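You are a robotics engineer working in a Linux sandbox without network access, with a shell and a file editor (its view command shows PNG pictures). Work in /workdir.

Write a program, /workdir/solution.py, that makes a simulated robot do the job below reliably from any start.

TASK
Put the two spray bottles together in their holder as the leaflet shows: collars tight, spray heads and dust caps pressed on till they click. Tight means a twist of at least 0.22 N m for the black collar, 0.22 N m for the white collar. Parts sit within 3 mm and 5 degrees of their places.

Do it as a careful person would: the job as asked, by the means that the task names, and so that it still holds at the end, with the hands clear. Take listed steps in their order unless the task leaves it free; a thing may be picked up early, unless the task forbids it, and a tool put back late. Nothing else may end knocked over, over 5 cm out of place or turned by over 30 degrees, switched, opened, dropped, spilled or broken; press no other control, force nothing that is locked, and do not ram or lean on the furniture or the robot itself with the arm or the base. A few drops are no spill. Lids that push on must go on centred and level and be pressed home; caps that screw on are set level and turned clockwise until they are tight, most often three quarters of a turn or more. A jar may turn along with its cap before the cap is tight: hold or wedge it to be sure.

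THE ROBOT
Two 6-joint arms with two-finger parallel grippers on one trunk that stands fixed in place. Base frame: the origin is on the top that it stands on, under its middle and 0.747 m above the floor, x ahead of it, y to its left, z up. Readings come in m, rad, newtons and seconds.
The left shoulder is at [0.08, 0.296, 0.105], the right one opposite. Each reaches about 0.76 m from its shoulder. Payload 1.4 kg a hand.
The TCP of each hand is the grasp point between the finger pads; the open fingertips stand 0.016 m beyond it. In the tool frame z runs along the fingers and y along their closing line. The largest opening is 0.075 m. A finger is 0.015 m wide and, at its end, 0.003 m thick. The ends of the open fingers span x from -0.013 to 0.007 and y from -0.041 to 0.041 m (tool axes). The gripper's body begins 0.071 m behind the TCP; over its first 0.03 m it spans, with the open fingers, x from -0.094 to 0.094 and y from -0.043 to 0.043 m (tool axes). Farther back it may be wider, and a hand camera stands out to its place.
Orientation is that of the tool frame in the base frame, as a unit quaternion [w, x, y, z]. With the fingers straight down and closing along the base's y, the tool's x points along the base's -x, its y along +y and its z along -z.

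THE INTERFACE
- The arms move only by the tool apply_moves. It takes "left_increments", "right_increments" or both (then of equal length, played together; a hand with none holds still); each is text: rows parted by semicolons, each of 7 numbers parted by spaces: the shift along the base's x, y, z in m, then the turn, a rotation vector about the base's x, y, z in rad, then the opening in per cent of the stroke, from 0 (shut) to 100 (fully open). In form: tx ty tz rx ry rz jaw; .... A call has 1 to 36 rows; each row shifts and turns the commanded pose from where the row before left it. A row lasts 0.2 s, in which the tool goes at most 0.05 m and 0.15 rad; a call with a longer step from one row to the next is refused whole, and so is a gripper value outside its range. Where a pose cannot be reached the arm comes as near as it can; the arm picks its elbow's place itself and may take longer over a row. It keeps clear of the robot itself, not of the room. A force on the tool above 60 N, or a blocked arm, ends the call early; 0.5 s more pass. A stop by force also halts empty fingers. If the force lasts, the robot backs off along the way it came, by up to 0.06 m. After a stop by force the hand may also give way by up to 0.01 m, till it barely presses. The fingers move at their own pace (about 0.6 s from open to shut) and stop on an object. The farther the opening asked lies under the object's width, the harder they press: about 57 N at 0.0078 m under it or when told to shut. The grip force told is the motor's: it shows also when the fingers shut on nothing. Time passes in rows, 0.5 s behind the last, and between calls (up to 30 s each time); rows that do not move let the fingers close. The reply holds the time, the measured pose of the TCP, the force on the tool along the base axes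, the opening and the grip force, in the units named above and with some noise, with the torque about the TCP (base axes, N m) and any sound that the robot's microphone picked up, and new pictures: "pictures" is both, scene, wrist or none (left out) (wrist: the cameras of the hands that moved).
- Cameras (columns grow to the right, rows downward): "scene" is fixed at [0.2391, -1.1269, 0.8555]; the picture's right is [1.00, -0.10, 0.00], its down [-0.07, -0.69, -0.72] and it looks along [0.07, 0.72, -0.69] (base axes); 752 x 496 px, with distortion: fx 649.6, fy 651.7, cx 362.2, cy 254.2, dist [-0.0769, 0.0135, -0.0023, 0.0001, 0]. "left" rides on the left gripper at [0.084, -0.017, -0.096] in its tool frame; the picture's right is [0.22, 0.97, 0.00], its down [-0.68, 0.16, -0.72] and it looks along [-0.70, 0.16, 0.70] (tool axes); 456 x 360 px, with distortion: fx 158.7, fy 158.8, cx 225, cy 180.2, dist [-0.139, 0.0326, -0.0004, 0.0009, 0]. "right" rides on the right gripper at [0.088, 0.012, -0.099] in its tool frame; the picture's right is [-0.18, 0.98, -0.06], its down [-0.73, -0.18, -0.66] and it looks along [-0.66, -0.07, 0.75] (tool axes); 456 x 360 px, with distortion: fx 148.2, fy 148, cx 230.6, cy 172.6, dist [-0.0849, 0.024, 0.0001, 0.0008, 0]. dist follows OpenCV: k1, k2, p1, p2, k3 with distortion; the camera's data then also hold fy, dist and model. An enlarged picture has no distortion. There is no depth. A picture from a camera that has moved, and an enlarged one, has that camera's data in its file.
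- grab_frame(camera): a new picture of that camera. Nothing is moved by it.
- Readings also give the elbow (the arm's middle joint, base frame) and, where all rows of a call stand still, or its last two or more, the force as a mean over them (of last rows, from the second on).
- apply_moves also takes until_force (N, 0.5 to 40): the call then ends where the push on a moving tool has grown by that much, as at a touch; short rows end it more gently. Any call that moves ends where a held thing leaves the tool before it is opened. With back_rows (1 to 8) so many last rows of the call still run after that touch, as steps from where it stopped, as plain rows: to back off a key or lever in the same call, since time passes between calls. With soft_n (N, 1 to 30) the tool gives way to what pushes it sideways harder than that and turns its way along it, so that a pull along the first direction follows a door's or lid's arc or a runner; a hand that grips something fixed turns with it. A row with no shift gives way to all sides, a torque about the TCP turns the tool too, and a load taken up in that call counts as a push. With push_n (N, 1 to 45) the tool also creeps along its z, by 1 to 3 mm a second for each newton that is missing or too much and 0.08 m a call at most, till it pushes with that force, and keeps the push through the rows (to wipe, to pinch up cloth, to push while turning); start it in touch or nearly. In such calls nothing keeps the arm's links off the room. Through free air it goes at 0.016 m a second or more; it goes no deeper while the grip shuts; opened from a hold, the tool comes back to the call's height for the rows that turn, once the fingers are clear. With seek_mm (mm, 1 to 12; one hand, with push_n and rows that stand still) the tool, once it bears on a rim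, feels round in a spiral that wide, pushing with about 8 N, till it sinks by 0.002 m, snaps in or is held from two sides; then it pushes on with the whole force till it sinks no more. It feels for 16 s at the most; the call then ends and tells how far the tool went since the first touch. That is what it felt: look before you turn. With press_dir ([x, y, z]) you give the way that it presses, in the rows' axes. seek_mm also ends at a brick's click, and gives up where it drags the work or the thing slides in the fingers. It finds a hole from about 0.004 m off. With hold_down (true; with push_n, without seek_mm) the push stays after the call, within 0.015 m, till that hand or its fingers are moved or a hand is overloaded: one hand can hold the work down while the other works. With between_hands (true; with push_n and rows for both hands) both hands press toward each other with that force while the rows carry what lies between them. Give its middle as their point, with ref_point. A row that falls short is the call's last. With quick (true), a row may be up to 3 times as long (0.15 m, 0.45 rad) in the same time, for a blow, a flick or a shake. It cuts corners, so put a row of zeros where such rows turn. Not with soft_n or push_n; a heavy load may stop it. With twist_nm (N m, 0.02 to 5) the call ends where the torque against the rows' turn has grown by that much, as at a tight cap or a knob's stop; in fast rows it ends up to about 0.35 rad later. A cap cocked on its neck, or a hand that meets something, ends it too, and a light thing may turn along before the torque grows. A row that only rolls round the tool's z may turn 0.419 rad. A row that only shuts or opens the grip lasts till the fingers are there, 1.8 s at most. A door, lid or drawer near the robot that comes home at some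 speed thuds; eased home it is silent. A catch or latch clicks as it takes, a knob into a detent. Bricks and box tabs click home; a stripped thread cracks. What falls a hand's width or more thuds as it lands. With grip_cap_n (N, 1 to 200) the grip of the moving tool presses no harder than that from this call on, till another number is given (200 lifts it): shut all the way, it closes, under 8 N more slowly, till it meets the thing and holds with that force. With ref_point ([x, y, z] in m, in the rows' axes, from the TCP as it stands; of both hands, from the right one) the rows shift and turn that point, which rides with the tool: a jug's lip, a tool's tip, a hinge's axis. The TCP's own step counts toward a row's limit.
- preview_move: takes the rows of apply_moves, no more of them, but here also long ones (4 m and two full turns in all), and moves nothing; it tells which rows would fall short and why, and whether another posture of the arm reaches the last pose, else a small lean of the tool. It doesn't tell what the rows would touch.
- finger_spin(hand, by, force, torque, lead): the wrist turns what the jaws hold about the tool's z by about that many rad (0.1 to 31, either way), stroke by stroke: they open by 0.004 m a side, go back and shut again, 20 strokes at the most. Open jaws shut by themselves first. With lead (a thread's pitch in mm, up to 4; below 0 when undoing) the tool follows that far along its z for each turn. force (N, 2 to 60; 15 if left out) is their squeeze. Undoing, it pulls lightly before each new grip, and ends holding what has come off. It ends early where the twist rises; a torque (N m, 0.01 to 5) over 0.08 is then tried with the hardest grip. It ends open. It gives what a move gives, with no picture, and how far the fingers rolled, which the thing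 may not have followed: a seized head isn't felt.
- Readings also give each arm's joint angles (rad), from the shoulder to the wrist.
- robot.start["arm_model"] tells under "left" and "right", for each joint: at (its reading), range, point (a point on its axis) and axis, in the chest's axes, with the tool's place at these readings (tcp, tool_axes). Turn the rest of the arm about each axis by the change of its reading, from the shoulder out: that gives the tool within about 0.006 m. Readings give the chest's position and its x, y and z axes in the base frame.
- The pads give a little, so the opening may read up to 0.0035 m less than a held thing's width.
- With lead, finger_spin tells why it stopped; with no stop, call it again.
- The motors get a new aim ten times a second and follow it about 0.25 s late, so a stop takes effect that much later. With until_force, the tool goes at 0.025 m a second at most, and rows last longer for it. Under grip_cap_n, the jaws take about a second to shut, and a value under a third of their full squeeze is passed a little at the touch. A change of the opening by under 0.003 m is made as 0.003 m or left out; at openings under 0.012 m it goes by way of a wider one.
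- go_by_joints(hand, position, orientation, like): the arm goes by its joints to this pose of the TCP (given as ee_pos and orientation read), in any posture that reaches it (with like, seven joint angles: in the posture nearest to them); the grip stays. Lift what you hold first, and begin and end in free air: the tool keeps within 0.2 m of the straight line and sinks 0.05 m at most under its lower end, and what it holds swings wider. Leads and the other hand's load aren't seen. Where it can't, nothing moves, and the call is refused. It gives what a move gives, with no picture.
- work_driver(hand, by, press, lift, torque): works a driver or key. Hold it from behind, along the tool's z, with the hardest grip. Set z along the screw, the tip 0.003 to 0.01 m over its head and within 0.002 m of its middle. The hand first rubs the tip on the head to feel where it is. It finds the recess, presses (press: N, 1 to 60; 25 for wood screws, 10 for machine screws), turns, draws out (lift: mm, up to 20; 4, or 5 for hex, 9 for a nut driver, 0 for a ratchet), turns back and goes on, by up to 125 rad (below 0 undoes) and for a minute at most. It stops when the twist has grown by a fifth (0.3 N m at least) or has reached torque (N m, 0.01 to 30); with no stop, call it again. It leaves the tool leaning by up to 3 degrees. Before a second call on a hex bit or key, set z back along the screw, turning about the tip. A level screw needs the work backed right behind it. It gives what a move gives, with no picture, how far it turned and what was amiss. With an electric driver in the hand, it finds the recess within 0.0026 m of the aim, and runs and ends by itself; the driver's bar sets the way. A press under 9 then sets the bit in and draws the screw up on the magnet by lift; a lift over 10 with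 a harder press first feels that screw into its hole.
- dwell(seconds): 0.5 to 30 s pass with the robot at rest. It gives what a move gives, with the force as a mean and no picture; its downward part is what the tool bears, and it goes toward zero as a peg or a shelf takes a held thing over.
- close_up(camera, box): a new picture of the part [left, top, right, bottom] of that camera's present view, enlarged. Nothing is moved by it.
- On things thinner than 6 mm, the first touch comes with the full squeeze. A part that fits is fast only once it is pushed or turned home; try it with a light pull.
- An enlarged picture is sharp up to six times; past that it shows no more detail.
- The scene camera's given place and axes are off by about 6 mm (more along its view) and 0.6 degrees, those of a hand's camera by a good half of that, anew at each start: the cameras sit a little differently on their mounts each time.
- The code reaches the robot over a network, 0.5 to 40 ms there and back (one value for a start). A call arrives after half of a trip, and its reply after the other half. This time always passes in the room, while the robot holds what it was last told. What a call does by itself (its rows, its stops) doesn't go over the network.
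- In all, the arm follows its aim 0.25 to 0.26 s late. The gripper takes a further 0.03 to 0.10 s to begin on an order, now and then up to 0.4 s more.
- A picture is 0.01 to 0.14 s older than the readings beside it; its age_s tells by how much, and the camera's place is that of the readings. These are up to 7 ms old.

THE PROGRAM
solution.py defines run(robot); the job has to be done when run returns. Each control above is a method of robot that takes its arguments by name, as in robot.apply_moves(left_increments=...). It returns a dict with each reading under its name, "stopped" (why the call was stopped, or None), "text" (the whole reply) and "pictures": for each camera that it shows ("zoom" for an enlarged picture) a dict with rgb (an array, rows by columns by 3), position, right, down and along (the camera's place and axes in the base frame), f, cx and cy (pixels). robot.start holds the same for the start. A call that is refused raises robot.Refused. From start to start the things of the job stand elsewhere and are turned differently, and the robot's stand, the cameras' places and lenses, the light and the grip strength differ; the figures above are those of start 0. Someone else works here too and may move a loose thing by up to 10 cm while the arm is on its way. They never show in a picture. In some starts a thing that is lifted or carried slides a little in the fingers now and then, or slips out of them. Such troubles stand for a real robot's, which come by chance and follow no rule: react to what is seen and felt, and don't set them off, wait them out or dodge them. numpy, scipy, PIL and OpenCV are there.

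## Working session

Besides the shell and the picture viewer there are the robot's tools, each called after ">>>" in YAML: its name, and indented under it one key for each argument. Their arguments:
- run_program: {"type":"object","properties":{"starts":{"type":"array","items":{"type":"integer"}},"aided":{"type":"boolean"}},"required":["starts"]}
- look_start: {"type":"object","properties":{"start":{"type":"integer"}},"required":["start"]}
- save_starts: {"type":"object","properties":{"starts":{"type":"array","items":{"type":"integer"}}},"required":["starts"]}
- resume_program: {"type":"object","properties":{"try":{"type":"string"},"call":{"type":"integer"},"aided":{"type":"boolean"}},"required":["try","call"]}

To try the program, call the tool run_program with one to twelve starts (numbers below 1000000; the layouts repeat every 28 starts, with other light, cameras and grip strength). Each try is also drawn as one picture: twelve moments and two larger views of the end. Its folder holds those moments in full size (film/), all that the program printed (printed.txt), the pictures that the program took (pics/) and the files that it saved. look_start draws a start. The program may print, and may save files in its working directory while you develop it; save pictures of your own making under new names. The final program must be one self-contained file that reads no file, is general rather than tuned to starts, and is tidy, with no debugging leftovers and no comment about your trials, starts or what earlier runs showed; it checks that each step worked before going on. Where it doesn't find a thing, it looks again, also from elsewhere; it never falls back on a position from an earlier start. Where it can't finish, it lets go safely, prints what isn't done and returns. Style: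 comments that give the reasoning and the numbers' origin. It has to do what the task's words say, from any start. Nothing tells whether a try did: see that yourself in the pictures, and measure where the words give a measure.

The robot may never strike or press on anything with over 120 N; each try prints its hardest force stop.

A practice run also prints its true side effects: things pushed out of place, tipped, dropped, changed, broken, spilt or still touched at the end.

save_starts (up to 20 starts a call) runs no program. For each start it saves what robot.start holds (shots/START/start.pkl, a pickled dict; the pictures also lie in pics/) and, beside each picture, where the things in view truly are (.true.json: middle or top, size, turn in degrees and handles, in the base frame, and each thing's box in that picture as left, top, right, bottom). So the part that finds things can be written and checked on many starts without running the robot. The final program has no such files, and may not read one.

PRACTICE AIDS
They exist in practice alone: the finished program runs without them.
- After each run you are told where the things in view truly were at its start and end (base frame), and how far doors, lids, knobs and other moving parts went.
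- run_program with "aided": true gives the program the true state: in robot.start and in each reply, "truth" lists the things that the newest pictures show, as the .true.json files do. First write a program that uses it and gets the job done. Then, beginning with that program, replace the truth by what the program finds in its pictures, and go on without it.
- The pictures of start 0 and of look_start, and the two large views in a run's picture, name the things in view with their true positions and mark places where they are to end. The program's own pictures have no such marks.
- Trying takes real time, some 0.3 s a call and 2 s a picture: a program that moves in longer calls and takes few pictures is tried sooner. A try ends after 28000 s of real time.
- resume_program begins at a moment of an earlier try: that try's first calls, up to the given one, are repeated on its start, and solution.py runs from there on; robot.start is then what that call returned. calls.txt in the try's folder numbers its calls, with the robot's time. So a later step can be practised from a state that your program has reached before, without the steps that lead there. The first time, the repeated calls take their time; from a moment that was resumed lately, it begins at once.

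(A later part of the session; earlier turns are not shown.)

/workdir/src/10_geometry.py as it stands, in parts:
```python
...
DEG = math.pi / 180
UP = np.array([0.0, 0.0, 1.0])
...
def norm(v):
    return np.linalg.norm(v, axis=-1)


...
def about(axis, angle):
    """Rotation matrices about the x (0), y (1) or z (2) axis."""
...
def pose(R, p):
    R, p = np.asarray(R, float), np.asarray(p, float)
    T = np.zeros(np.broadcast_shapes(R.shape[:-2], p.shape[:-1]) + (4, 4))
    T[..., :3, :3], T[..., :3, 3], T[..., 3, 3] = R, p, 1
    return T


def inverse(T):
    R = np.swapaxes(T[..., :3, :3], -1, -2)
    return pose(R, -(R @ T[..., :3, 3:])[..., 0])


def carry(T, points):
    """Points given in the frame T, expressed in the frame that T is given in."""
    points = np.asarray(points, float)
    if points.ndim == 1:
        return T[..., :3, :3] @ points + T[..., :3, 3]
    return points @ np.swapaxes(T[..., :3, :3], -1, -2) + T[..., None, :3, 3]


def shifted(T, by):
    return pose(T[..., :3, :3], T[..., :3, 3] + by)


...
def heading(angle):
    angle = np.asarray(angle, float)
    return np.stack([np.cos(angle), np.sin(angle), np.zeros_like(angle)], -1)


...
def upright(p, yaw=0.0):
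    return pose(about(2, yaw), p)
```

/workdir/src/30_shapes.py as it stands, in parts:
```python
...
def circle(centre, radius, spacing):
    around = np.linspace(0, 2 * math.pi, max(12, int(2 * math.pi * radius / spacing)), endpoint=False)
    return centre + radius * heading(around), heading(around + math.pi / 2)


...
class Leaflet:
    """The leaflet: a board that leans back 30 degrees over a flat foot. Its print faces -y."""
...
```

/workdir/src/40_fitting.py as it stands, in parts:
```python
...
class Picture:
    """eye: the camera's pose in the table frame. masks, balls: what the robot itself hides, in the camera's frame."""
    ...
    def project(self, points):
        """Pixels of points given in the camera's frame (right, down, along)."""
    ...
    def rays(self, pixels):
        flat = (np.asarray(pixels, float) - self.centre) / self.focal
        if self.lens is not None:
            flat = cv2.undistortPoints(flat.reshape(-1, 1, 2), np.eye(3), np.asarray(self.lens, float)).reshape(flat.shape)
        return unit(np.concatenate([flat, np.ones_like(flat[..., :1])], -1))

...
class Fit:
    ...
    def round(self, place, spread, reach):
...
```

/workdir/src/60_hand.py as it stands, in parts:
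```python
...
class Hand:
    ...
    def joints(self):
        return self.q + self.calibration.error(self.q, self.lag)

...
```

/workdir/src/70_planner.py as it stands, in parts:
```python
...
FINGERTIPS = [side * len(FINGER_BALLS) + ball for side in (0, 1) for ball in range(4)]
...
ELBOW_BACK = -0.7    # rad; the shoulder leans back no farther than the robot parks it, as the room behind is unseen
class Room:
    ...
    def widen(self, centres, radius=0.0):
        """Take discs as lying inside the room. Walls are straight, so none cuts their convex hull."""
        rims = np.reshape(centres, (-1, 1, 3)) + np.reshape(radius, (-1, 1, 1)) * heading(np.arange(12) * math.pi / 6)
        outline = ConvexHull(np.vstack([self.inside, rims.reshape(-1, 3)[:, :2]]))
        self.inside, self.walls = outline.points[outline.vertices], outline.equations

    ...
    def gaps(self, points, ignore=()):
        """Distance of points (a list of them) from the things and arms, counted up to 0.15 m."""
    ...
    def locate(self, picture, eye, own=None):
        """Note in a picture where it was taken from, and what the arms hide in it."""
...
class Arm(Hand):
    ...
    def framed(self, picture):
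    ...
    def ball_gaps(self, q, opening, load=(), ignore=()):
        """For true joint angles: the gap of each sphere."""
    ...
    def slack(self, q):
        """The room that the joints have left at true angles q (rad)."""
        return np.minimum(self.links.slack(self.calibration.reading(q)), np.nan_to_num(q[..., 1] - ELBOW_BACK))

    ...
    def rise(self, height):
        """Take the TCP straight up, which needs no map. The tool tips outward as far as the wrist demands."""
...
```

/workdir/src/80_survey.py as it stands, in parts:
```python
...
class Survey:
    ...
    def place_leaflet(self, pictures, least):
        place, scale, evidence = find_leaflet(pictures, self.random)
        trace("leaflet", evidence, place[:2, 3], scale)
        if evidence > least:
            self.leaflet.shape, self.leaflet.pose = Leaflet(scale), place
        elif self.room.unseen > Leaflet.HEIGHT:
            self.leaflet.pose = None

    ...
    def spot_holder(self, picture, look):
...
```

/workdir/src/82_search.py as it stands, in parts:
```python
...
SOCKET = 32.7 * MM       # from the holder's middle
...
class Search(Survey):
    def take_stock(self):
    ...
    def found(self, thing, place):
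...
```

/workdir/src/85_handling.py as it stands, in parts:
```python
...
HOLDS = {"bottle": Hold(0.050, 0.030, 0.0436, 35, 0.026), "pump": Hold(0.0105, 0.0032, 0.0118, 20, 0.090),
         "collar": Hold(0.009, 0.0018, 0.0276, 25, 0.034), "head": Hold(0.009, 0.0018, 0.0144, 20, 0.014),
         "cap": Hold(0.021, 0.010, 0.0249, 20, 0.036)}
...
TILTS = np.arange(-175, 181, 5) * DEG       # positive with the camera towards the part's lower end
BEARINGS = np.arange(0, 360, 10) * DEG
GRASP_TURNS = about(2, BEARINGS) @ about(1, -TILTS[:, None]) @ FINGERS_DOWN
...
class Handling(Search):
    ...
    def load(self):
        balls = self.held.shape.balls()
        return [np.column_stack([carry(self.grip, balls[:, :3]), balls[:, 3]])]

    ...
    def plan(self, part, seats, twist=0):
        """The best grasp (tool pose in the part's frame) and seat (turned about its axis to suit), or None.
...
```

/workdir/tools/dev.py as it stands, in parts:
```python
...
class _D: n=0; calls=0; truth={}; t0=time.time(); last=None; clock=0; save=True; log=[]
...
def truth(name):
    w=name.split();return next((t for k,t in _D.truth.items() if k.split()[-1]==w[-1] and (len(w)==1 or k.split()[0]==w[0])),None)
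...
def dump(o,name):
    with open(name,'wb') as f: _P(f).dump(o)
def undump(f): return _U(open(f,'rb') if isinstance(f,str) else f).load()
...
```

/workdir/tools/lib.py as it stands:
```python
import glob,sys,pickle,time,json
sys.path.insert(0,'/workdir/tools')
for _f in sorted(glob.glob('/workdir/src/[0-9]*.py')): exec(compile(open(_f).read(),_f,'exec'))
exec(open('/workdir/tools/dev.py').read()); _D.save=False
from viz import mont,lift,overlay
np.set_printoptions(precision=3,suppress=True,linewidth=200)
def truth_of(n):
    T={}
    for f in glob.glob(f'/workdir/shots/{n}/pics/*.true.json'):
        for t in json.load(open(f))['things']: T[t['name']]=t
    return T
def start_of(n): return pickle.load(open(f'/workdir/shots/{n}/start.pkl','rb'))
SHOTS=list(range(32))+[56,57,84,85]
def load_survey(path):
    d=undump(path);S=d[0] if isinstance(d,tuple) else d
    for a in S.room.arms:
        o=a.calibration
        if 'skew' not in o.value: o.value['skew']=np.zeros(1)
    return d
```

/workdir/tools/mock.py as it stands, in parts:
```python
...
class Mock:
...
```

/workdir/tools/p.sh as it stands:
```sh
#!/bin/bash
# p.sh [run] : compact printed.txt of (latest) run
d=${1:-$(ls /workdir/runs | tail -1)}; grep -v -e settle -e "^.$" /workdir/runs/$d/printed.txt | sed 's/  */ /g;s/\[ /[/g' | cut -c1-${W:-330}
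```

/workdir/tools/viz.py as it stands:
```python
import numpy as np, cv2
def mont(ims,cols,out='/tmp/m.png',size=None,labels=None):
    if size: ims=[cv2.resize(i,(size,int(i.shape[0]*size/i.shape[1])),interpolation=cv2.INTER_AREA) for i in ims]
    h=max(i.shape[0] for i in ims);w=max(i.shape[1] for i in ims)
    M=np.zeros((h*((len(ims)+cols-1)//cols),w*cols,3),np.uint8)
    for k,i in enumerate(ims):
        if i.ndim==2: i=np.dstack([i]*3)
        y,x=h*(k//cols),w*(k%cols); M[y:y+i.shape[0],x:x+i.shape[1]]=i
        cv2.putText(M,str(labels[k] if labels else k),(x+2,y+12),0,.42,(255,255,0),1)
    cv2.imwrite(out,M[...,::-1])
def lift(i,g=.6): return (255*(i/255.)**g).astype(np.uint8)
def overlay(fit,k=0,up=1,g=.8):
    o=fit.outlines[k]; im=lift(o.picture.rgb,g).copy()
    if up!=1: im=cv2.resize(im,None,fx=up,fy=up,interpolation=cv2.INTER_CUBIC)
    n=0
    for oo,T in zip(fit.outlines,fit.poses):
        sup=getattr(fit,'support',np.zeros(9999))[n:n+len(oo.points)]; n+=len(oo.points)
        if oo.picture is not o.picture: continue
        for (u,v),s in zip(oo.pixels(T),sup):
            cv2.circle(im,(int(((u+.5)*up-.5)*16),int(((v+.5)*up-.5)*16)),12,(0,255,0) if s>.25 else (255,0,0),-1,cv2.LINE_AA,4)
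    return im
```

```bash
cd /workdir && f(){ W=170 tools/p.sh $1 | sed -n '/CHECKPOINT stock/,$p'; }; f 026_start8 | awk '!/lower/ || ++n%4==0'; echo; f 026_start24 | grep -v lower; echo; f 026_start3 | grep -v lower | grep -v -e "see " -e "held "; f 026_start3 | tail -22
```

```text
CHECKPOINT stock 95 real 89
#95 plan amber bottle [-55 -50 -45 -40 -35 -30 -25 -20 -15 -10 -5 0 5 10 15 20 25 30 35 40 45 50 55 60] -> 5.000 -0.427
#97 see amber bottle [f28 s0.66 sh1.00 su0.8] [0.54 -0.8 0.8 -2.43] [304.74 -248.57 0.47]
#100 see amber bottle [f29 s0.56 sh1.00 su0.2] [-0.46 -0.49 0.15 -2.24] [304.28 -249.06 0.62]
#104 held amber bottle [f30 s0.55 sh0.78 su0.5] [-0.26 -0.22 -2.05 0.03 -15.98 -0.02] loose [-0.26 -0.22 -2.05 0.03 -15.98 -0.02] w 43.300
#107 held amber bottle [f31 s0.61 sh0.78 su0.1] [-0.03 -0. 0.04 -0.2 1.01 0.01] loose [-0.06 -0.01 0.08 -0.2 1.42 0.01] w 43.300
#114 lower 10.650 [-0.06 0.24 -2.96 1.26 0.89 2.5 ] [-0.4 0. -1.8]
#118 lower 3.816 [-0.34 0.47 -2.46 1.16 -1.03 2.34] [-0.9 -0.5 -1.9]
#122 lower -2.184 [-0.32 0.44 -3.36 -0.39 -0.9 -3.42] [-0.4 -0.8 2.2]
#123 LEFT amber bottle 1.314
#127 see amber bottle [f32 s0.60 sh0.78 su0.3] [0.27 -0.58 0.95 -1.45] [342.19 -337.69 8.47]
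#127 TRUE [0.328, -0.34, 0.044] z[-0.002, 0.089] yaw 48 tilt 0
#127 plan blue bottle [-50 -45 -40 -35 -30 -25 -20 -15 -10 -5 0 5 10 15 20 25 30 35 40 45 50 55] -> 10.000 -0.387
#129 see blue bottle [f33 s0.53 sh1.00 su4.5] [-0.79 -0.41 4.48 -5.51] [445.88 -303.83 0.42]
#132 see blue bottle [f34 s0.50 sh1.00 su0.4] [-0.7 -0.04 0.38 -2.75] [445.18 -303.87 0.8 ]
#138 held blue bottle [f35 s0.52 sh0.77 su1.3] [0.71 -0.34 0.18 -0.67 -4.8 0.12] loose [1.06 -0.28 -0.22 0.59 -9.33 -0.11] w 42.500
#141 held blue bottle [f36 s0.56 sh0.70 su0.3] [0.15 -0.04 -0.11 0.8 -1.14 -0.13] loose [0.38 0.01 -0.42 1.76 -4.9 -0.3 ] w 42.500
#150 lower 13.312 [0.96 0.23 -1.94 1.67 3.95 0.18] [-0.1 -0.7 -0.5]
#151 LEFT blue bottle 14.308
#155 see blue bottle [f37 s0.61 sh0.79 su0.4] [-0.15 0.86 1.19 -1.45] [394.33 -375.54 8.72]
#155 TRUE [0.38, -0.378, 0.044] z[-0.002, 0.089] yaw 69 tilt 0
#155 plan black pump [-55 -50 -45 -40 -35 -30 30 35 40 45 50 55 60 65 70 75 80] -> 35.000 0.284
#157 see black pump [f38 s0.71 sh0.59 su1.8] [-0.68 0.46 1.84 -1.23] [558.35 -411.5 89.55]
#160 see black pump [f39 s0.67 sh0.58 su0.2] [-0.36 -0.12 -0.21 0.59] [557.99 -411.63 89.34]
#167 held black pump [f40 s0.59 sh0.39 su1.0] [-0.36 -0.37 -0.39 2.93 1.3 -1.96] loose [-0.19 -0.32 -0.65 5.67 -1.74 -3.66] w 11.100
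#170 held black pump [f41 s0.71 sh0.82 su0.5] [0. -0.01 0.01 3.72 -10.32 -2.59] loose [0.04 -0. -0.04 3.89 -10.94 -2.7 ] w 11.100
#171 see amber bottle [f42 s0.57 sh0.78 su0.1] [-0.44 0.42 -0.11 -0.58] [341.75 -337.27 8.37]
#177 lower 60.000 [0.08 -0.06 -1.02 2.02 -5.2 0.76] [-0.4 -0.3 0.4]
#181 lower 25.600 [0.53 -0.71 0.5 2.06 3. -0.26] [-0.4 0. 0.5]
#185 lower 10.486 [-0.47 0.43 -0.5 -0.71 -6.95 -0.49] [0. -1.2 0.2]
#189 lower 3.711 [0.4 -0.03 0.8 -2.43 -4.9 -1.08] [0.9 0.8 1. ]
#192 LEFT black pump -0.294
#196 see black pump [f43 s0.56 sh0.58 su0.1] [-1.29 -0.33 0.12 0.38] [340.46 -337.6 98.78]
#196 TRUE [0.327, -0.34, 0.061] z[0.008, 0.113] yaw 13 tilt 0
#196 plan white pump [-60 -55 -50 -45 -40 -35 -30 25 30 35 40 45 50 55 60 65 70 75 80] -> 25.000 0.201
#198 see white pump [f44 s0.68 sh0.62 su1.0] [-0.15 0.63 1.02 -1.69] [512.6 -375.1 89.74]
#201 see white pump [f45 s0.65 sh0.60 su0.1] [-0.28 -0.16 0.08 -1.29] [512.33 -375.26 89.82]
#209 held white pump [f46 s0.49 sh0.40 su0.4] [-0.18 -0.08 0.03 1.09 -7.2 -0.5 ] loose [-0.4 -0.12 0.31 2.7 -9.47 -1.23] w 10.700
#212 held white pump [f47 s0.69 sh0.81 su0.7] [-0.21 -0.08 0.18 4.26 -13.23 -1.92] loose [-0.62 -0.17 0.77 3.94 -9.56 -1.74] w 10.700
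#213 see blue bottle [f48 s0.62 sh0.75 su0.1] [-0.04 0.04 -0.09 -0.64] [394.28 -375.5 8.63]
#216 lower 80.000 [-1.12 0.19 -0.64 0.11 -2.6 2.04] [0.8 -0.3 1. ]
#220 lower 40.000 [0.51 -1.04 -1.51 -3.19 -2.52 -9.51] [0.3 0.3 1.1]
#224 lower 16.384 [-0.37 0.25 -1.87 0.47 1.21 1.75] [0.8 0.1 -0.2]
#228 lower 6.711 [0.22 0.43 -1.74 -0.96 1.28 1.07] [-0.5 -0.3 0. ]
#232 lower 0.711 [0.22 0.43 -2.24 -0.98 1.28 1.39] [-0.9 -0.3 -0.2]
#234 LEFT white pump 0.321
#238 see white pump [f49 s0.74 sh0.62 su0.2] [0.72 0.3 0.69 -1.5 ] [395. -375.2 99.61]
#238 TRUE [0.382, -0.378, 0.061] z[0.008, 0.113] yaw 39 tilt 0
CHECKPOINT pumps 238 real 215
#238 plan black collar [-5 0 5 10 15 20 25 30 35] -> 10.000 0.207
#240 see black collar [f50 s0.62 sh1.00 su1.3] [0.14 -0.07 1.28 -1.78] [252.08 -323.32 0. ]
#243 see black collar [f51 s0.58 sh1.00 su0.4] [-0.37 -0.21 0.37 -0.53] [251.71 -323.52 0.37]
#250 held black collar [f52 s0.59 sh0.82 su1.9] [1.1 -0.38 0.11 0.68 2.43 -0.1 ] loose [1.24 -0.35 -0.07 0.92 3.06 -0.08] w 27.000
#253 held black collar [f53 s0.61 sh0.82 su0.2] [0.08 -0. -0.09 0.49 1.94 -0.08] loose [0.11 0.01 -0.13 0.69 2.02 -0.12] w 27.000
#254 see amber bottle [f54 s0.63 sh0.54 su0.8] [-0.56 1.17 0.84 -1.88] [341.18 -336.1 9.2 ]
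#262 lower 21.760 [0.38 -0.32 -0.77 3. 3.5 -0.43] [1.4 -0.3 1.4]
#266 lower 8.913 [0.59 -0.28 -2.41 3. 3.47 -2.09] [-0.2 0.8 0.1]
#270 lower 2.630 [0.3 0.57 -2.36 -2.11 0.38 -1.45] [0.2 0.3 0.9]
#274 lower -3.370 [-0.71 0.49 -3.33 -0.57 -1.43 6.21] [0.2 -1.3 0.5]
#274 LEFT black collar -0.041
CHECKPOINT collar 274 real 252
real 252 cpu 35
 

CHECKPOINT stock 118 real 109
#118 plan amber bottle [-30 -25 -20 -15 -10 -5 0 5 10 15 20 25 30 35] -> 0.000 -0.345
#120 see amber bottle [f28 s0.62 sh1.00 su0.1] [1.03 0.02 0.08 -0.01] [213.94 -192.45 -0.34]
#123 see amber bottle [f29 s0.56 sh1.00 su0.3] [0.01 -0.05 -0.34 0.07] [213.96 -192.51 -0.68]
#128 held amber bottle [f30 s0.53 sh0.82 su0.6] [0.25 -0.27 -0.22 -1.42 4.59 0.02] loose [0.61 -0.17 -0.66 -1.66 0.64 0.03] w 44.300
#131 held amber bottle [f31 s0.57 sh0.82 su0.8] [0.25 0.2 -0.3 -3.46 -1.6 0.02] loose [0.54 0.24 -0.65 -3.01 -4.74 -0.02] w 44.300
#147 LEFT amber bottle -0.108
#151 see amber bottle [f32 s0.67 sh0.78 su0.1] [-0.3 -0.45 0.25 -0.16] [135.05 -178.05 7.92]
#151 TRUE [0.141, -0.18, 0.046] z[-0.001, 0.092] yaw -81 tilt 0
#151 plan blue bottle [] -> -175.000 inf
CRASH Traceback (most recent call last):
 File "solution.py", line 1835, in run
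 try: f(Spy(robot))
 ~^^^^^^^^^^^^
 File "solution.py", line 1855, in run
 for k,s in zip(S.kits,S.sockets): put(S,k['bottle'],s,.0075);S.release();S.measure(k['bottle'],.004,.003);trace(tru(k['bottle'].name))
 ~~~^^^^^^^^^^^^^^^^^^^^^^^
 File "solution.py", line 1845, in put
 c=part.middle;S.pick(part,*S.plan(part,[seat()],twist));break
 ~~~~~~^^^^^^^^^^^^^^^^^^^^^^^^^^^^^^^^^^^
TypeError: Value after * must be an iterable, not NoneType

real 137 cpu 35
 

CHECKPOINT stock 154 real 141
#154 plan amber bottle [-55 -50 -45 -40 -35 -30 -25 -20 -15 -10 -5 0 5 10 15 20 25 30 35 40 45 50 55 60] -> 5.000 -0.432
#189 LEFT amber bottle 0.330
#193 TRUE [0.286, 0.296, 0.047] z[0.002, 0.091] yaw 49 tilt 0
#193 plan blue bottle [-50 -45 -40 -35 -30 -25 -20 -15 20 25 30 35 40 45] -> 20.000 -0.201
#223 LEFT blue bottle -0.080
#227 TRUE [0.239, 0.25, 0.047] z[0.002, 0.091] yaw 104 tilt 0
#227 plan black pump [15 20 25 30 35 40 45] -> 15.000 0.351
#265 LEFT black pump -0.011
#269 TRUE [0.286, 0.297, 0.063] z[0.012, 0.115] yaw 164 tilt 0
#269 plan white pump [15 20] -> 15.000 0.604
#304 LEFT white pump 0.010
#308 TRUE [0.24, 0.249, 0.063] z[0.012, 0.115] yaw -32 tilt 0
CHECKPOINT pumps 308 real 281
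#308 plan black collar [-10 -5 0 5 10 15 20 25] -> 10.000 0.120
#341 LEFT black collar 4.967
CHECKPOINT collar 341 real 312
real 312 cpu 57
 
CHECKPOINT pumps 308 real 281
#308 plan black collar [-10 -5 0 5 10 15 20 25] -> 10.000 0.120
#310 see black collar [f53 s0.61 sh1.00 su1.2] [-0.64 1.24 1.16 -1.58] [374.59 464.1 -0.93]
#314 see black collar [f54 s0.59 sh1.00 su0.4] [-0.02 -0.41 0.42 0.21] [374.57 463.69 -0.51]
#320 held black collar [f55 s0.60 sh0.82 su1.1] [0.28 0.43 -0.46 4.38 7.68 -0.78] loose [0.39 0.41 -0.62 6.47 8.34 -1.18] w 26.300
#323 held black collar [f56 s0.61 sh0.82 su0.2] [0.03 -0.01 -0.12 1.34 -0.73 -0.25] loose [0.06 -0.02 -0.15 1.69 -0.65 -0.3 ] w 26.300
#324 see amber bottle [f57 s0.64 sh0.61 su0.2] [-0.43 -0.68 -0.19 0.23] [284.47 295.21 7.81]
#331 lower 27.200 [-0.92 -0.8 0.02 2.01 -1.8 3.7 ] [0.3 -0.5 0.5]
#332 lower 21.760 [-0.12 -0.3 0.39 -0.63 1.66 -2.66] [0.6 -0.2 1.2]
#333 lower 17.408 [0.26 0.2 -0.56 0.43 -2.16 -2.77] [0.8 -0.2 0.4]
#334 lower 13.926 [0.47 0.24 0.06 0.59 -2.1 -2.79] [0.5 0.6 1. ]
#335 lower 11.141 [-0.73 0.05 -1.43 1.21 2.2 0.38] [0.5 -0.2 0.6]
#336 lower 8.913 [-0.54 -0.54 -0.45 1.23 2.22 0.39] [0.5 0. -0.9]
#337 lower 7.130 [-0.06 -0.68 0.47 -0.07 -0.25 -2.71] [0.2 -0.5 0.3]
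#338 lower 5.630 [-0.35 0.22 -0.54 -0.84 1.56 -0.74] [1.6 1.6 4. ]
#339 lower 4.130 [-0.54 0.43 -1.84 0.49 4.02 0.88] [0.5 0.7 1.1]
#340 lower 2.630 [-0.42 0.05 -2.84 -1.67 11.66 2.04] [1.1 -0.1 2.4]
#341 lower 1.130 [-0.52 -0.03 -3.84 -1.67 11.66 2.57] [0.7 0.3 1.5]
#341 LEFT black collar 4.967
CHECKPOINT collar 341 real 312
real 312 cpu 57
 
```

```bash
cd /workdir && cat > /tmp/a.py <<'E'
exec(open('/workdir/tools/lib.py').read())
S=undump('runs/026_start24/ck_stock.pkl');a=S.worker;sc=a.calibration.scale
S.kits[0]['bottle'].pose=upright(S.sockets[0]+UP*.008)
p=S.kits[1]['bottle'];rest=p.pose;p.pose=None
G=pose(GRASP_TURNS,UP*.05-GRASP_TURNS[...,2]*.008)
for nm,W in(('rest',rest),('seat',upright(S.sockets[1]+UP*.008)),('cap',upright(S.sockets[1]+UP*.08)),('pumphigh',upright(S.sockets[1]+UP*.15))):
    T=W@G;q=a.calibration.joints(T);sl=a.slack(q);ok=(sl>.04)&(T[...,2,2]<.05)
    g=a.ball_gaps(q[ok],.06);ti=np.broadcast_to(TILTS[:,None],ok.shape)[ok];be=np.broadcast_to(BEARINGS,ok.shape)[ok]
    print(nm,W[:3,3],ok.sum())
    for t in np.unique(ti):
        m=ti==t;i=g[m].min(1).argmax();print('  %d/%d n%d gap %.0f ball %d'%(round(t/DEG),round(be[m][i]/DEG),(g[m].min(1)>.004).sum(),g[m][i].min()*1e3,g[m][i].argmin()),q[ok][m][i].round(2)) if round(t/DEG)%10==0 else 0
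E
python /tmp/a.py
```

```text
rest [ 0.03 -0.15  0.  ] 548
  -90/280 n0 gap -91 ball 50 [-1.5   1.29  2.87  0.55  1.67  0.02]
  -80/310 n0 gap -57 ball 50 [0.15 0.74 2.8  0.87 0.57 0.27]
  -70/220 n0 gap -23 ball 16 [ 2.94  0.48  2.54  1.14  2.4  -0.41]
  -60/220 n0 gap -5 ball 33 [ 2.91  0.24  2.58  1.1   2.33 -0.6 ]
  -50/210 n10 gap 15 ball 33 [ 2.75  0.11  2.51  1.13  2.21 -0.7 ]
  -40/160 n10 gap 25 ball 1 [ 2.26  0.29  2.14  1.32  1.89 -0.44]
  -30/210 n9 gap 26 ball 1 [ 2.57 -0.26  2.54  1.1   2.02 -1.04]
  -20/160 n9 gap 26 ball 1 [ 2.15 -0.04  2.27  1.18  1.76 -0.62]
  -10/210 n12 gap 26 ball 1 [ 2.24 -0.48  2.51  1.12  1.73 -1.42]
  0/210 n21 gap 26 ball 1 [ 2.03 -0.5   2.49  1.15  1.55 -1.63]
  10/60 n17 gap 31 ball 16 [ 1.69 -0.46  2.45  1.01  1.65  0.64]
  20/60 n14 gap 33 ball 17 [ 1.82 -0.61  2.53  0.97  1.79  0.75]
  30/40 n7 gap 27 ball 17 [ 2.06 -0.58  2.53  1.07  2.06  1.34]
  40/30 n4 gap 26 ball 17 [ 2.27 -0.43  2.5   1.2   2.24  1.8 ]
  50/40 n1 gap 7 ball 30 [ 2.49 -0.42  2.56  1.23  2.4   1.9 ]
  60/140 n0 gap -34 ball 36 [ 0.75 -0.56  2.73  1.2   0.52 -1.82]
seat [ 0.126 -0.244  0.008] 482
  -90/250 n0 gap -83 ball 50 [-1.49  0.97  2.63  1.1   1.15  0.02]
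  -80/270 n0 gap -51 ball 50 [-1.06  0.72  2.59  1.2   1.07  0.12]
  -70/300 n0 gap -25 ball 50 [-0.56  0.57  2.44  1.33  1.12  0.19]
  -60/0 n0 gap -20 ball 33 [0.23 0.55 2.17 1.48 1.37 0.11]
  -50/10 n0 gap -4 ball 33 [0.36 0.4  2.19 1.44 1.43 0.11]
  -40/10 n0 gap -4 ball 33 [0.37 0.22 2.25 1.38 1.44 0.14]
  -30/10 n0 gap -4 ball 33 [0.39 0.04 2.31 1.33 1.46 0.18]
  -20/10 n0 gap -1 ball 33 [ 0.41 -0.15  2.37  1.28  1.48  0.22]
  -10/0 n1 gap 5 ball 5 [ 0.38 -0.37  2.44  1.24  1.5   0.37]
  0/10 n0 gap -3 ball 30 [ 0.51 -0.55  2.49  1.21  1.56  0.34]
  30/120 n0 gap -110 ball 13 [ 0.15 -0.64  2.54  1.47  1.08 -2.  ]
cap [ 0.126 -0.244  0.08 ] 24
  -90/260 n0 gap -131 ball 34 [-1.24  0.56  2.68  1.46  1.07  0.02]
  0/30 n0 gap -13 ball 47 [ 0.62 -0.53  2.2   1.49  1.56  0.1 ]
pumphigh [ 0.126 -0.244  0.15 ] 0
```

View /workdir/shots/24/pics/000_scene.png

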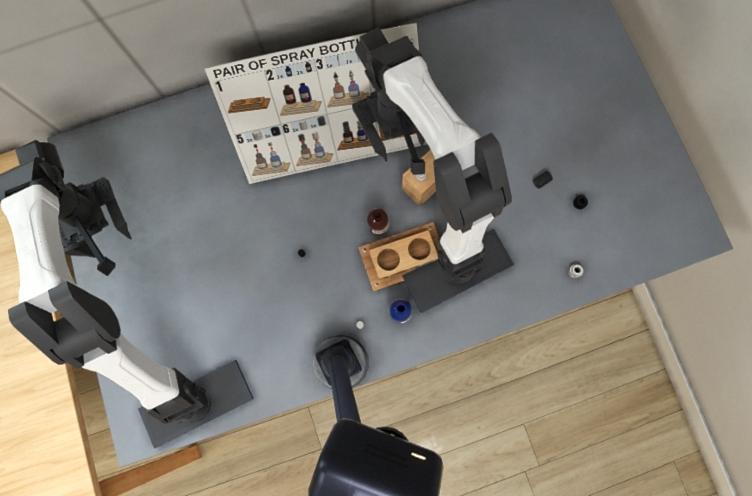

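```bash
cd /workdir && cat > /tmp/a.py <<'E'
exec(open('/workdir/tools/lib.py').read());exec(open('/workdir/tools/mock.py').read())
trace=lambda *a:0
H={}
def fake(pic):
    def look(points):
        px=pic.project(carry(inverse(pic.eye),points));c=(px.min(0)+px.max(0))/2;k=min(4,1/((np.ptp(px,axis=0)/pic.size).max()))
        r=pic.rays(c);f=pic.focal[0]*k;cx,cy=pic.size/2-r[:2]/r[2]*f
        g=np.dstack(np.meshgrid(np.arange(pic.size[0]),np.arange(pic.size[1]))).astype(float);P=np.dstack([(g-[cx,cy])/f,np.ones(g.shape[:2])])
        rgb=cv2.remap(pic.rgb,pic.project(P).astype(np.float32),None,cv2.INTER_CUBIC)
        p=Picture(dict(rgb=rgb,f=f,cx=cx,cy=cy,right=pic.eye[:3,0],down=pic.eye[:3,1],along=pic.eye[:3,2],position=pic.eye[:3,3]));p.balls=pic.balls;p.masks=pic.masks;return p
    return look
for n in SHOTS:
    if n%28 in H: continue
    S=Survey(Mock(n));T=truth_of(n)
    pics=[S.room.locate(S.scene,S.scene.told)]+[a.framed(a.whole) for a in S.room.arms]
    for p in pics:
        h=S.spot_holder(p,fake(p))
        if h is not None: break
    if h is not None:
        H[n%28]=h;s=carry(h,np.outer([-1,1],[SOCKET,0,0]));print(n,(h[:2,3]*1e3).round(),round(math.atan2(h[1,0],h[0,0])/DEG),[(norm(s-a.links.foot)*1e3).round() for a in S.room.arms])
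    else: print(n,None)
pickle.dump(H,open('data/holders.pkl','wb'))
E
time python /tmp/a.py
```

```text
0 [ 329. -358.] 139 [array([740., 682.]), array([304., 247.])]
1 [172. 220.] 80 [array([155., 127.]), array([499., 564.])]
2 [ 238. -240.] 134 [array([598., 540.]), array([204., 176.])]
3 [267. 264.] 46 [array([193., 230.]), array([571., 630.])]
4 [ 255. -312.] 132 [array([672., 612.]), array([220., 174.])]
5 None
6 [359. 271.] 49 [array([283., 321.]), array([613., 676.])]
7 [290. 306.] 35 [array([204., 258.]), array([622., 675.])]
8 [ 364. -367.] 143 [array([762., 704.]), array([341., 282.])]
9 [ 359. -347.] 143 [array([742., 684.]), array([332., 274.])]
10 [ 206. -300.] 124 [array([648., 587.]), array([166., 130.])]
11 [ 328. -295.] 146 [array([681., 625.]), array([295., 242.])]
12 [ 266. -274.] 144 [array([637., 583.]), array([232., 185.])]
13 [ 281. -331.] 139 [array([697., 641.]), array([251., 197.])]
14 [ 416. -238.] 166 [array([670., 621.]), array([391., 331.])]
15 None
16 None
17 [ 284. -254.] 147 [array([624., 571.]), array([253., 207.])]
18 [ 291. -299.] 146 [array([669., 616.]), array([259., 205.])]
19 [ 241. -277.] 120 [array([637., 573.]), array([197., 172.])]
20 [ 312. -277.] 142 [array([658., 601.]), array([277., 230.])]
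21 [ 370. -306.] 148 [array([709., 653.]), array([338., 282.])]
22 [ 334. -323.] 143 [array([709., 652.]), array([303., 248.])]
23 [ 324. -314.] 143 [array([697., 640.]), array([292., 238.])]
24 [ 119. -210.] 81 [array([545., 482.]), array([ 79., 138.])]
25 [ 259. -334.] 130 [array([695., 634.]), array([228., 178.])]
26 [ 346. -291.] 150 [array([684., 630.]), array([315., 259.])]
27 [ 318. -338.] 139 [array([717., 659.]), array([288., 233.])]
real	0m30.140s
user	0m33.961s
sys	0m2.457s
```

```bash
cd /workdir && cat > exp/feas.py <<'E'
exec(open('/workdir/tools/lib.py').read());exec(open('/workdir/tools/mock.py').read())
H=pickle.load(open('/workdir/data/holders.pkl','rb'))
def world(n,cls):
    S=cls(Mock(n));T=truth_of(n);_D.truth=T;S.holder.pose=H[n];room=S.room
    S.worker,S.helper=sorted(room.arms,key=lambda a:norm(a.links.foot-S.holder.middle))
    t=T['leaflet'];L=S.leaflet.shape=Leaflet(t['size'][0]/Leaflet.WIDTH);S.leaflet.pose=upright([*t['centre'][:2],0],t['yaw']*DEG)@upright(-L.middle*[1,1,0])
    room.widen(S.holder.middle,.3);room.widen(carry(S.leaflet.pose,L.corners));ring=S.holder.middle+.45*heading(np.arange(24)*math.pi/12);room.widen(ring[carry(inverse(S.leaflet.pose),ring)[:,1]<0])
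    for a in room.arms: a.rise(.34);a.calibration.first_holder=H[n]
    S.search=lambda *a:0;S.take_stock()
    for p in list(S.missing):
        t=truth(p.name)
        if t is None: continue
        c=np.array([*t['centre'][:2],0.])
        W=upright(c+UP*.089) if p.kind=='pump' else upright(c,t['yaw']*DEG)
        if p.kind=='cap': W=pose(about(2,t['yaw']*DEG)@about(1,math.pi/2),c+UP*.0125)@upright(-p.shape.middle)
        S.found(p,W)
    return S
RISE=dict(bottle=.008,pump=.098,collar=.095,head=.116,cap=.102)
if __name__=='__main__':
  LOG=[];trace=lambda l,*a:LOG.append(a) if l.startswith('plan') else 0
  for n in sorted(H)[int(sys.argv[1])::2]:
    S=world(n,Handling);out=[]
    for kind in RISE:
        for k,s in zip(S.kits,S.sockets):
            p=k[kind];seat=upright(s+UP*RISE[kind])
            if p.pose is None: out.append('?')
            else:
                r=S.plan(p,[seat],6*(kind=='collar'));out.append('%s%d(%d)'%(kind[:2],round(LOG[-1][2]),len(LOG[-1][0])) if r else kind.upper()+'@%.0f'%(norm(p.middle-S.worker.links.foot)*1e3))
            p.pose=shifted(seat,-UP*.007*(kind=='collar'))
    print(n,*out,flush=True)
E
export OMP_NUM_THREADS=1; time (python exp/feas.py 0 > /tmp/o0 & python exp/feas.py 1 > /tmp/o1; wait); sort -n /tmp/o0 /tmp/o1
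```

```text
1 bo0(7) bo0(17) PUMP@262 pu20(2) co5(2) co5(6) he10(4) he10(6) CAP@504 CAP@276
3 bo5(24) bo20(11) pu15(6) pu15(2) co10(11) co10(10) he5(17) he10(16) CAP@304 CAP@228
6 bo5(24) bo10(24) pu25(22) pu25(20) COLLAR@615 co5(7) he35(3) he10(14) ca75(6) CAP@519
8 bo5(24) bo10(24) pu30(14) pu25(20) co10(11) co5(2) he10(17) he10(17) ca90(1) ca55(16)
10 bo5(8) bo5(19) PUMP@374 pu20(3) COLLAR@554 co5(6) HEAD@114 he10(9) CAP@270 CAP@243
12 bo5(20) bo5(24) pu20(9) pu25(19) COLLAR@96 co5(11) he-20(4) he10(15) ca-45(1) ca-85(1)
14 bo5(22) bo10(22) pu55(6) pu45(10) co20(6) ? he40(2) he30(8) ca-75(5) ca90(3)
18 bo0(4) bo5(24) pu25(21) pu30(22) co10(10) co10(12) he20(12) he10(17) ca-60(4) ca-45(11)Traceback (most recent call last):
  File "/workdir/exp/feas.py", line 22, in <module>
    S=world(n,Handling);out=[]
  File "/workdir/exp/feas.py", line 6, in world
    t=T['leaflet'];L=S.leaflet.shape=Leaflet(t['size'][0]/Leaflet.WIDTH);S.leaflet.pose=upright([*t['centre'][:2],0],t['yaw']*DEG)@upright(-L.middle*[1,1,0])
      ~^^^^^^^^^^^
KeyError: 'leaflet'
Traceback (most recent call last):
  File "/workdir/exp/feas.py", line 22, in <module>
    S=world(n,Handling);out=[]
  File "/workdir/exp/feas.py", line 6, in world
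    t=T['leaflet'];L=S.leaflet.shape=Leaflet(t['size'][0]/Leaflet.WIDTH);S.leaflet.pose=upright([*t['centre'][:2],0],t['yaw']*DEG)@upright(-L.middle*[1,1,0])
      ~^^^^^^^^^^^
KeyError: 'leaflet'

real	0m29.650s
user	0m29.562s
sys	0m0.527s
```

```bash
cd /workdir && python - <<'E'
s=open('exp/feas.py').read()
s=s.replace("T=truth_of(n);","T=alltruth(n);")
s=s.replace("    t=T['leaflet'];L=","    if 'leaflet' not in T: S.place_leaflet([room.locate(S.scene,S.scene.told)]+[a.framed(a.whole) for a in room.arms],-9)\n    else: t=T['leaflet'];L=")
s=s.replace("def world(","""def alltruth(n):
    T={}
    for m in range(n,140,28):
        for f in glob.glob(f'/workdir/runs/019_start{m}/d.pkl'): T.update(undump(f)[2])
        T.update(truth_of(m))
    return T
def world(""")
s=s.replace("    S=world(n,Handling);out=[]","    S=world(n,Handling);out=[];ELBOW_BACK=-1.3;S.room.widen(S.worker.links.foot-[.1,0,0],.25)")
s=s.replace("else kind.upper()+'@%.0f'%(norm(p.middle-S.worker.links.foot)*1e3))","else kind.upper()+'@%.0f'%(norm(p.middle-S.worker.links.foot)*1e3)+rng(AW[-2])+rng(AW[-1]))")
s=s.replace("  LOG=[];","""  AW=[];_aw=Handling.awkwardness
  def aw(*a): AW.append(_aw(*a));return AW[-1].copy()
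  Handling.awkwardness=aw
  def rng(c):
    l,n=ndimage.label(np.isfinite(c.min(1)));return '['+','.join('%d:%d'%(round(TILTS[l==i][0]/DEG),round(TILTS[l==i][-1]/DEG)) for i in range(1,n+1))+']'
  LOG=[];""")
open('exp/feas.py','w').write(s)
E
export OMP_NUM_THREADS=1; time (python exp/feas.py 0 > /tmp/o0 & python exp/feas.py 1 > /tmp/o1; wait); sort -n /tmp/o0 /tmp/o1
```

```text
0 bo5(23) bo5(23) pu25(22) pu25(17) co10(12) COLLAR@87[-35:-15][-85:80] he10(17) he20(10) CAP@412[115:135][-80:85] CAP@668[][-85:90]
1 bo5(9) bo0(17) pu25(3) pu20(6) co5(2) co15(7) he15(8) he15(9) CAP@504[-75:-45][10:40] CAP@276[-115:-70][5:50]
2 bo5(21) bo5(24) pu25(10) pu25(19) co25(4) co10(10) he15(15) he10(17) CAP@222[][-30:-20,5:60] ca60(3)
3 bo5(24) bo20(11) pu25(10) pu25(8) co10(13) co10(10) he10(17) he10(16) ca85(1) CAP@228[][-60:-10,0:65]
4 bo5(20) bo5(24) pu25(10) pu25(20) co10(8) co10(11) he15(15) he10(17) ca65(1) CAP@478[100:135][-85:85]
6 bo5(24) bo10(24) pu25(22) pu25(20) co35(3) co10(10) he35(3) he10(14) ca75(8) CAP@519[][-80:90]
7 bo20(18) bo5(24) pu25(15) pu25(10) co10(12) co10(11) he20(15) he10(14) CAP@190[-125:-90][-85:85] ca-60(5)
8 bo5(24) bo10(24) pu30(14) pu25(20) co10(11) co5(2) he10(17) he10(17) ca90(1) ca55(16)
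9 bo5(24) bo5(23) pu30(16) pu35(16) co10(12) co10(10) he10(17) he10(17) CAP@591[][-80:85] CAP@190[-125:-100,110:135][-80:90]
10 bo5(8) bo5(20) pu25(2) pu25(8) COLLAR@554[-35:-20,25:45][0:40] co5(7) HEAD@114[-35:-30][5:35] he10(11) CAP@270[-120:-65,55:135][10:35] ca55(1)
11 bo5(24) bo5(24) pu25(21) pu30(17) co10(12) co15(10) he10(10) he10(17) ca80(2) CAP@391[105:135][-85:90]
12 bo5(21) bo5(24) pu25(11) pu25(19) COLLAR@96[][-75:70] co5(13) he-20(4) he10(15) ca-45(1) ca75(4)
13 bo5(24) bo10(23) pu30(16) pu25(20) co15(8) co10(12) he10(17) he10(17) ca55(10) ca65(6)
14 bo5(24) bo10(22) pu55(6) pu45(10) co20(7) ? he40(2) he30(8) ca-75(5) ca90(3)
17 bo5(24) bo5(24) pu25(25) pu30(21) co10(6) co20(6) he10(17) he20(13) ca60(3) ca75(4)
18 bo0(4) bo5(24) pu25(24) pu30(22) co10(11) co10(12) he20(12) he10(17) ca-60(4) ca-45(11)
19 bo5(23) bo5(21) pu20(10) pu25(12) co20(8) co15(10) he15(13) he10(17) CAP@151[-125:-60][-30:-20,5:60] CAP@99[][-70:-10,0:65]
21 bo5(24) bo5(24) pu35(18) pu30(24) co15(10) co10(6) he10(17) he10(17) ca-85(1) ca-45(8)
23 bo5(20) bo5(24) pu25(23) pu25(24) co10(12) co10(11) he10(17) he20(13) ca-45(2) CAP@210[][-80:90]
25 bo5(21) bo5(24) pu25(10) pu25(20) co10(8) co10(13) he15(15) he10(17) ca55(3) CAP@546[115:120][-80:85]
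27 bo5(24) bo5(23) pu25(22) pu30(17) co10(13) co10(12) he10(17) he10(17) CAP@459[95:130][-85:85] CAP@320[][-85:90]Traceback (most recent call last):
  File "/workdir/exp/feas.py", line 34, in <module>
    S=world(n,Handling);out=[];ELBOW_BACK=-1.3;S.room.widen(S.worker.links.foot-[.1,0,0],.25)
  File "/workdir/exp/feas.py", line 14, in world
    room.widen(S.holder.middle,.3);room.widen(carry(S.leaflet.pose,L.corners));ring=S.holder.middle+.45*heading(np.arange(24)*math.pi/12);room.widen(ring[carry(inverse(S.leaflet.pose),ring)[:,1]<0])
                                                                   ^
UnboundLocalError: cannot access local variable 'L' where it is not associated with a value

real	0m54.809s
user	1m24.893s
sys	0m1.397s
```

```bash
cd /workdir && sed -i 's/carry(S.leaflet.pose,L.corners)/carry(S.leaflet.pose,S.leaflet.shape.corners)/' exp/feas.py && cat > /tmp/a.py <<'E'
__name__='x';exec(open('/workdir/exp/feas.py').read())
trace=lambda *a:0
def topmap(S,c,r=.2,N=330):
    g=np.dstack(np.meshgrid(np.linspace(-r,r,N),np.linspace(r,-r,N)));im=np.full((N,N,3),255,np.uint8)
    for z,col in((.005,200),(.02,150),(.06,70)):
        P=np.dstack([g+c[:2],np.full((N,N),z)]).reshape(-1,3);im[(S.room.gaps(P,S.room.arms)<0).reshape(N,N)]=col
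    im[0]=im[:,0]=0;cv2.circle(im,(N//2,N//2),2,(255,0,0),-1);im[:16]=0;return im
ims=[];L=[]
for n,i,kind in((0,1,'cap'),(2,0,'cap'),(3,1,'cap'),(6,1,'cap'),(9,0,'cap'),(12,0,'collar'),(19,1,'cap'),(23,1,'cap'),(27,1,'cap'),(0,1,'collar'),(10,0,'head'),(25,1,'cap')):
    S=world(n,Handling);a=S.worker;ELBOW_BACK=-1.3;S.room.widen(a.links.foot-[.1,0,0],.25)
    for kk in RISE:
        if kk==kind: break
        for k,s in zip(S.kits,S.sockets): k[kk].pose=upright(s+UP*RISE[kk])
    p=S.kits[i][kind];ims.append(topmap(S,p.middle));L.append('%d %s'%(n,p.name));W=p.pose;p.pose=None
    T=W@pose(GRASP_TURNS,UP*HOLDS[kind].height-GRASP_TURNS[...,2]*(.009 if kind=='cap' else .012));q=a.calibration.joints(T);ok=(a.slack(q)>.04)&(T[...,2,2]<-.7)&(abs(T[...,2,1])<.2)
    if ok.any(): g=a.ball_gaps(q[ok],HOLDS[kind].width+.018);g[:,FINGERTIPS]+=.003;j=g.min(1).argmax();print(L[-1],ok.sum(),g[j].min().round(4),g[j].argmin(),T[ok][j,:3,2])
    else: print(L[-1],'unreachable')
mont(ims,4,'/tmp/m.png',None,L)
E
python /tmp/a.py
```

```text
0 clear cap unreachable
2 grey cap 84 0.0047 0 [-0.133  0.112 -0.985]
3 clear cap 82 -0.0104 16 [-0.215 -0.145 -0.966]
6 clear cap 33 0.0047 17 [ 0.172  0.024 -0.985]
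9 grey cap 5 0.0031 18 [ 0.384  0.236 -0.893]
12 black collar 480 0.004 47 [-0.406 -0.406 -0.819]
19 clear cap 55 -0.0258 44 [-0.494  0.168 -0.853]
23 clear cap 52 0.0061 17 [ 0.549 -0.168 -0.819]
27 clear cap 65 0.0039 18 [-0.024 -0.243 -0.97 ]
0 white collar 464 0.0072 18 [-0.17   0.033 -0.985]
10 black head 471 0.0058 1 [-0.424  0.265 -0.866]
25 clear cap 15 0.0068 0 [ 0.206 -0.273 -0.94 ]
```

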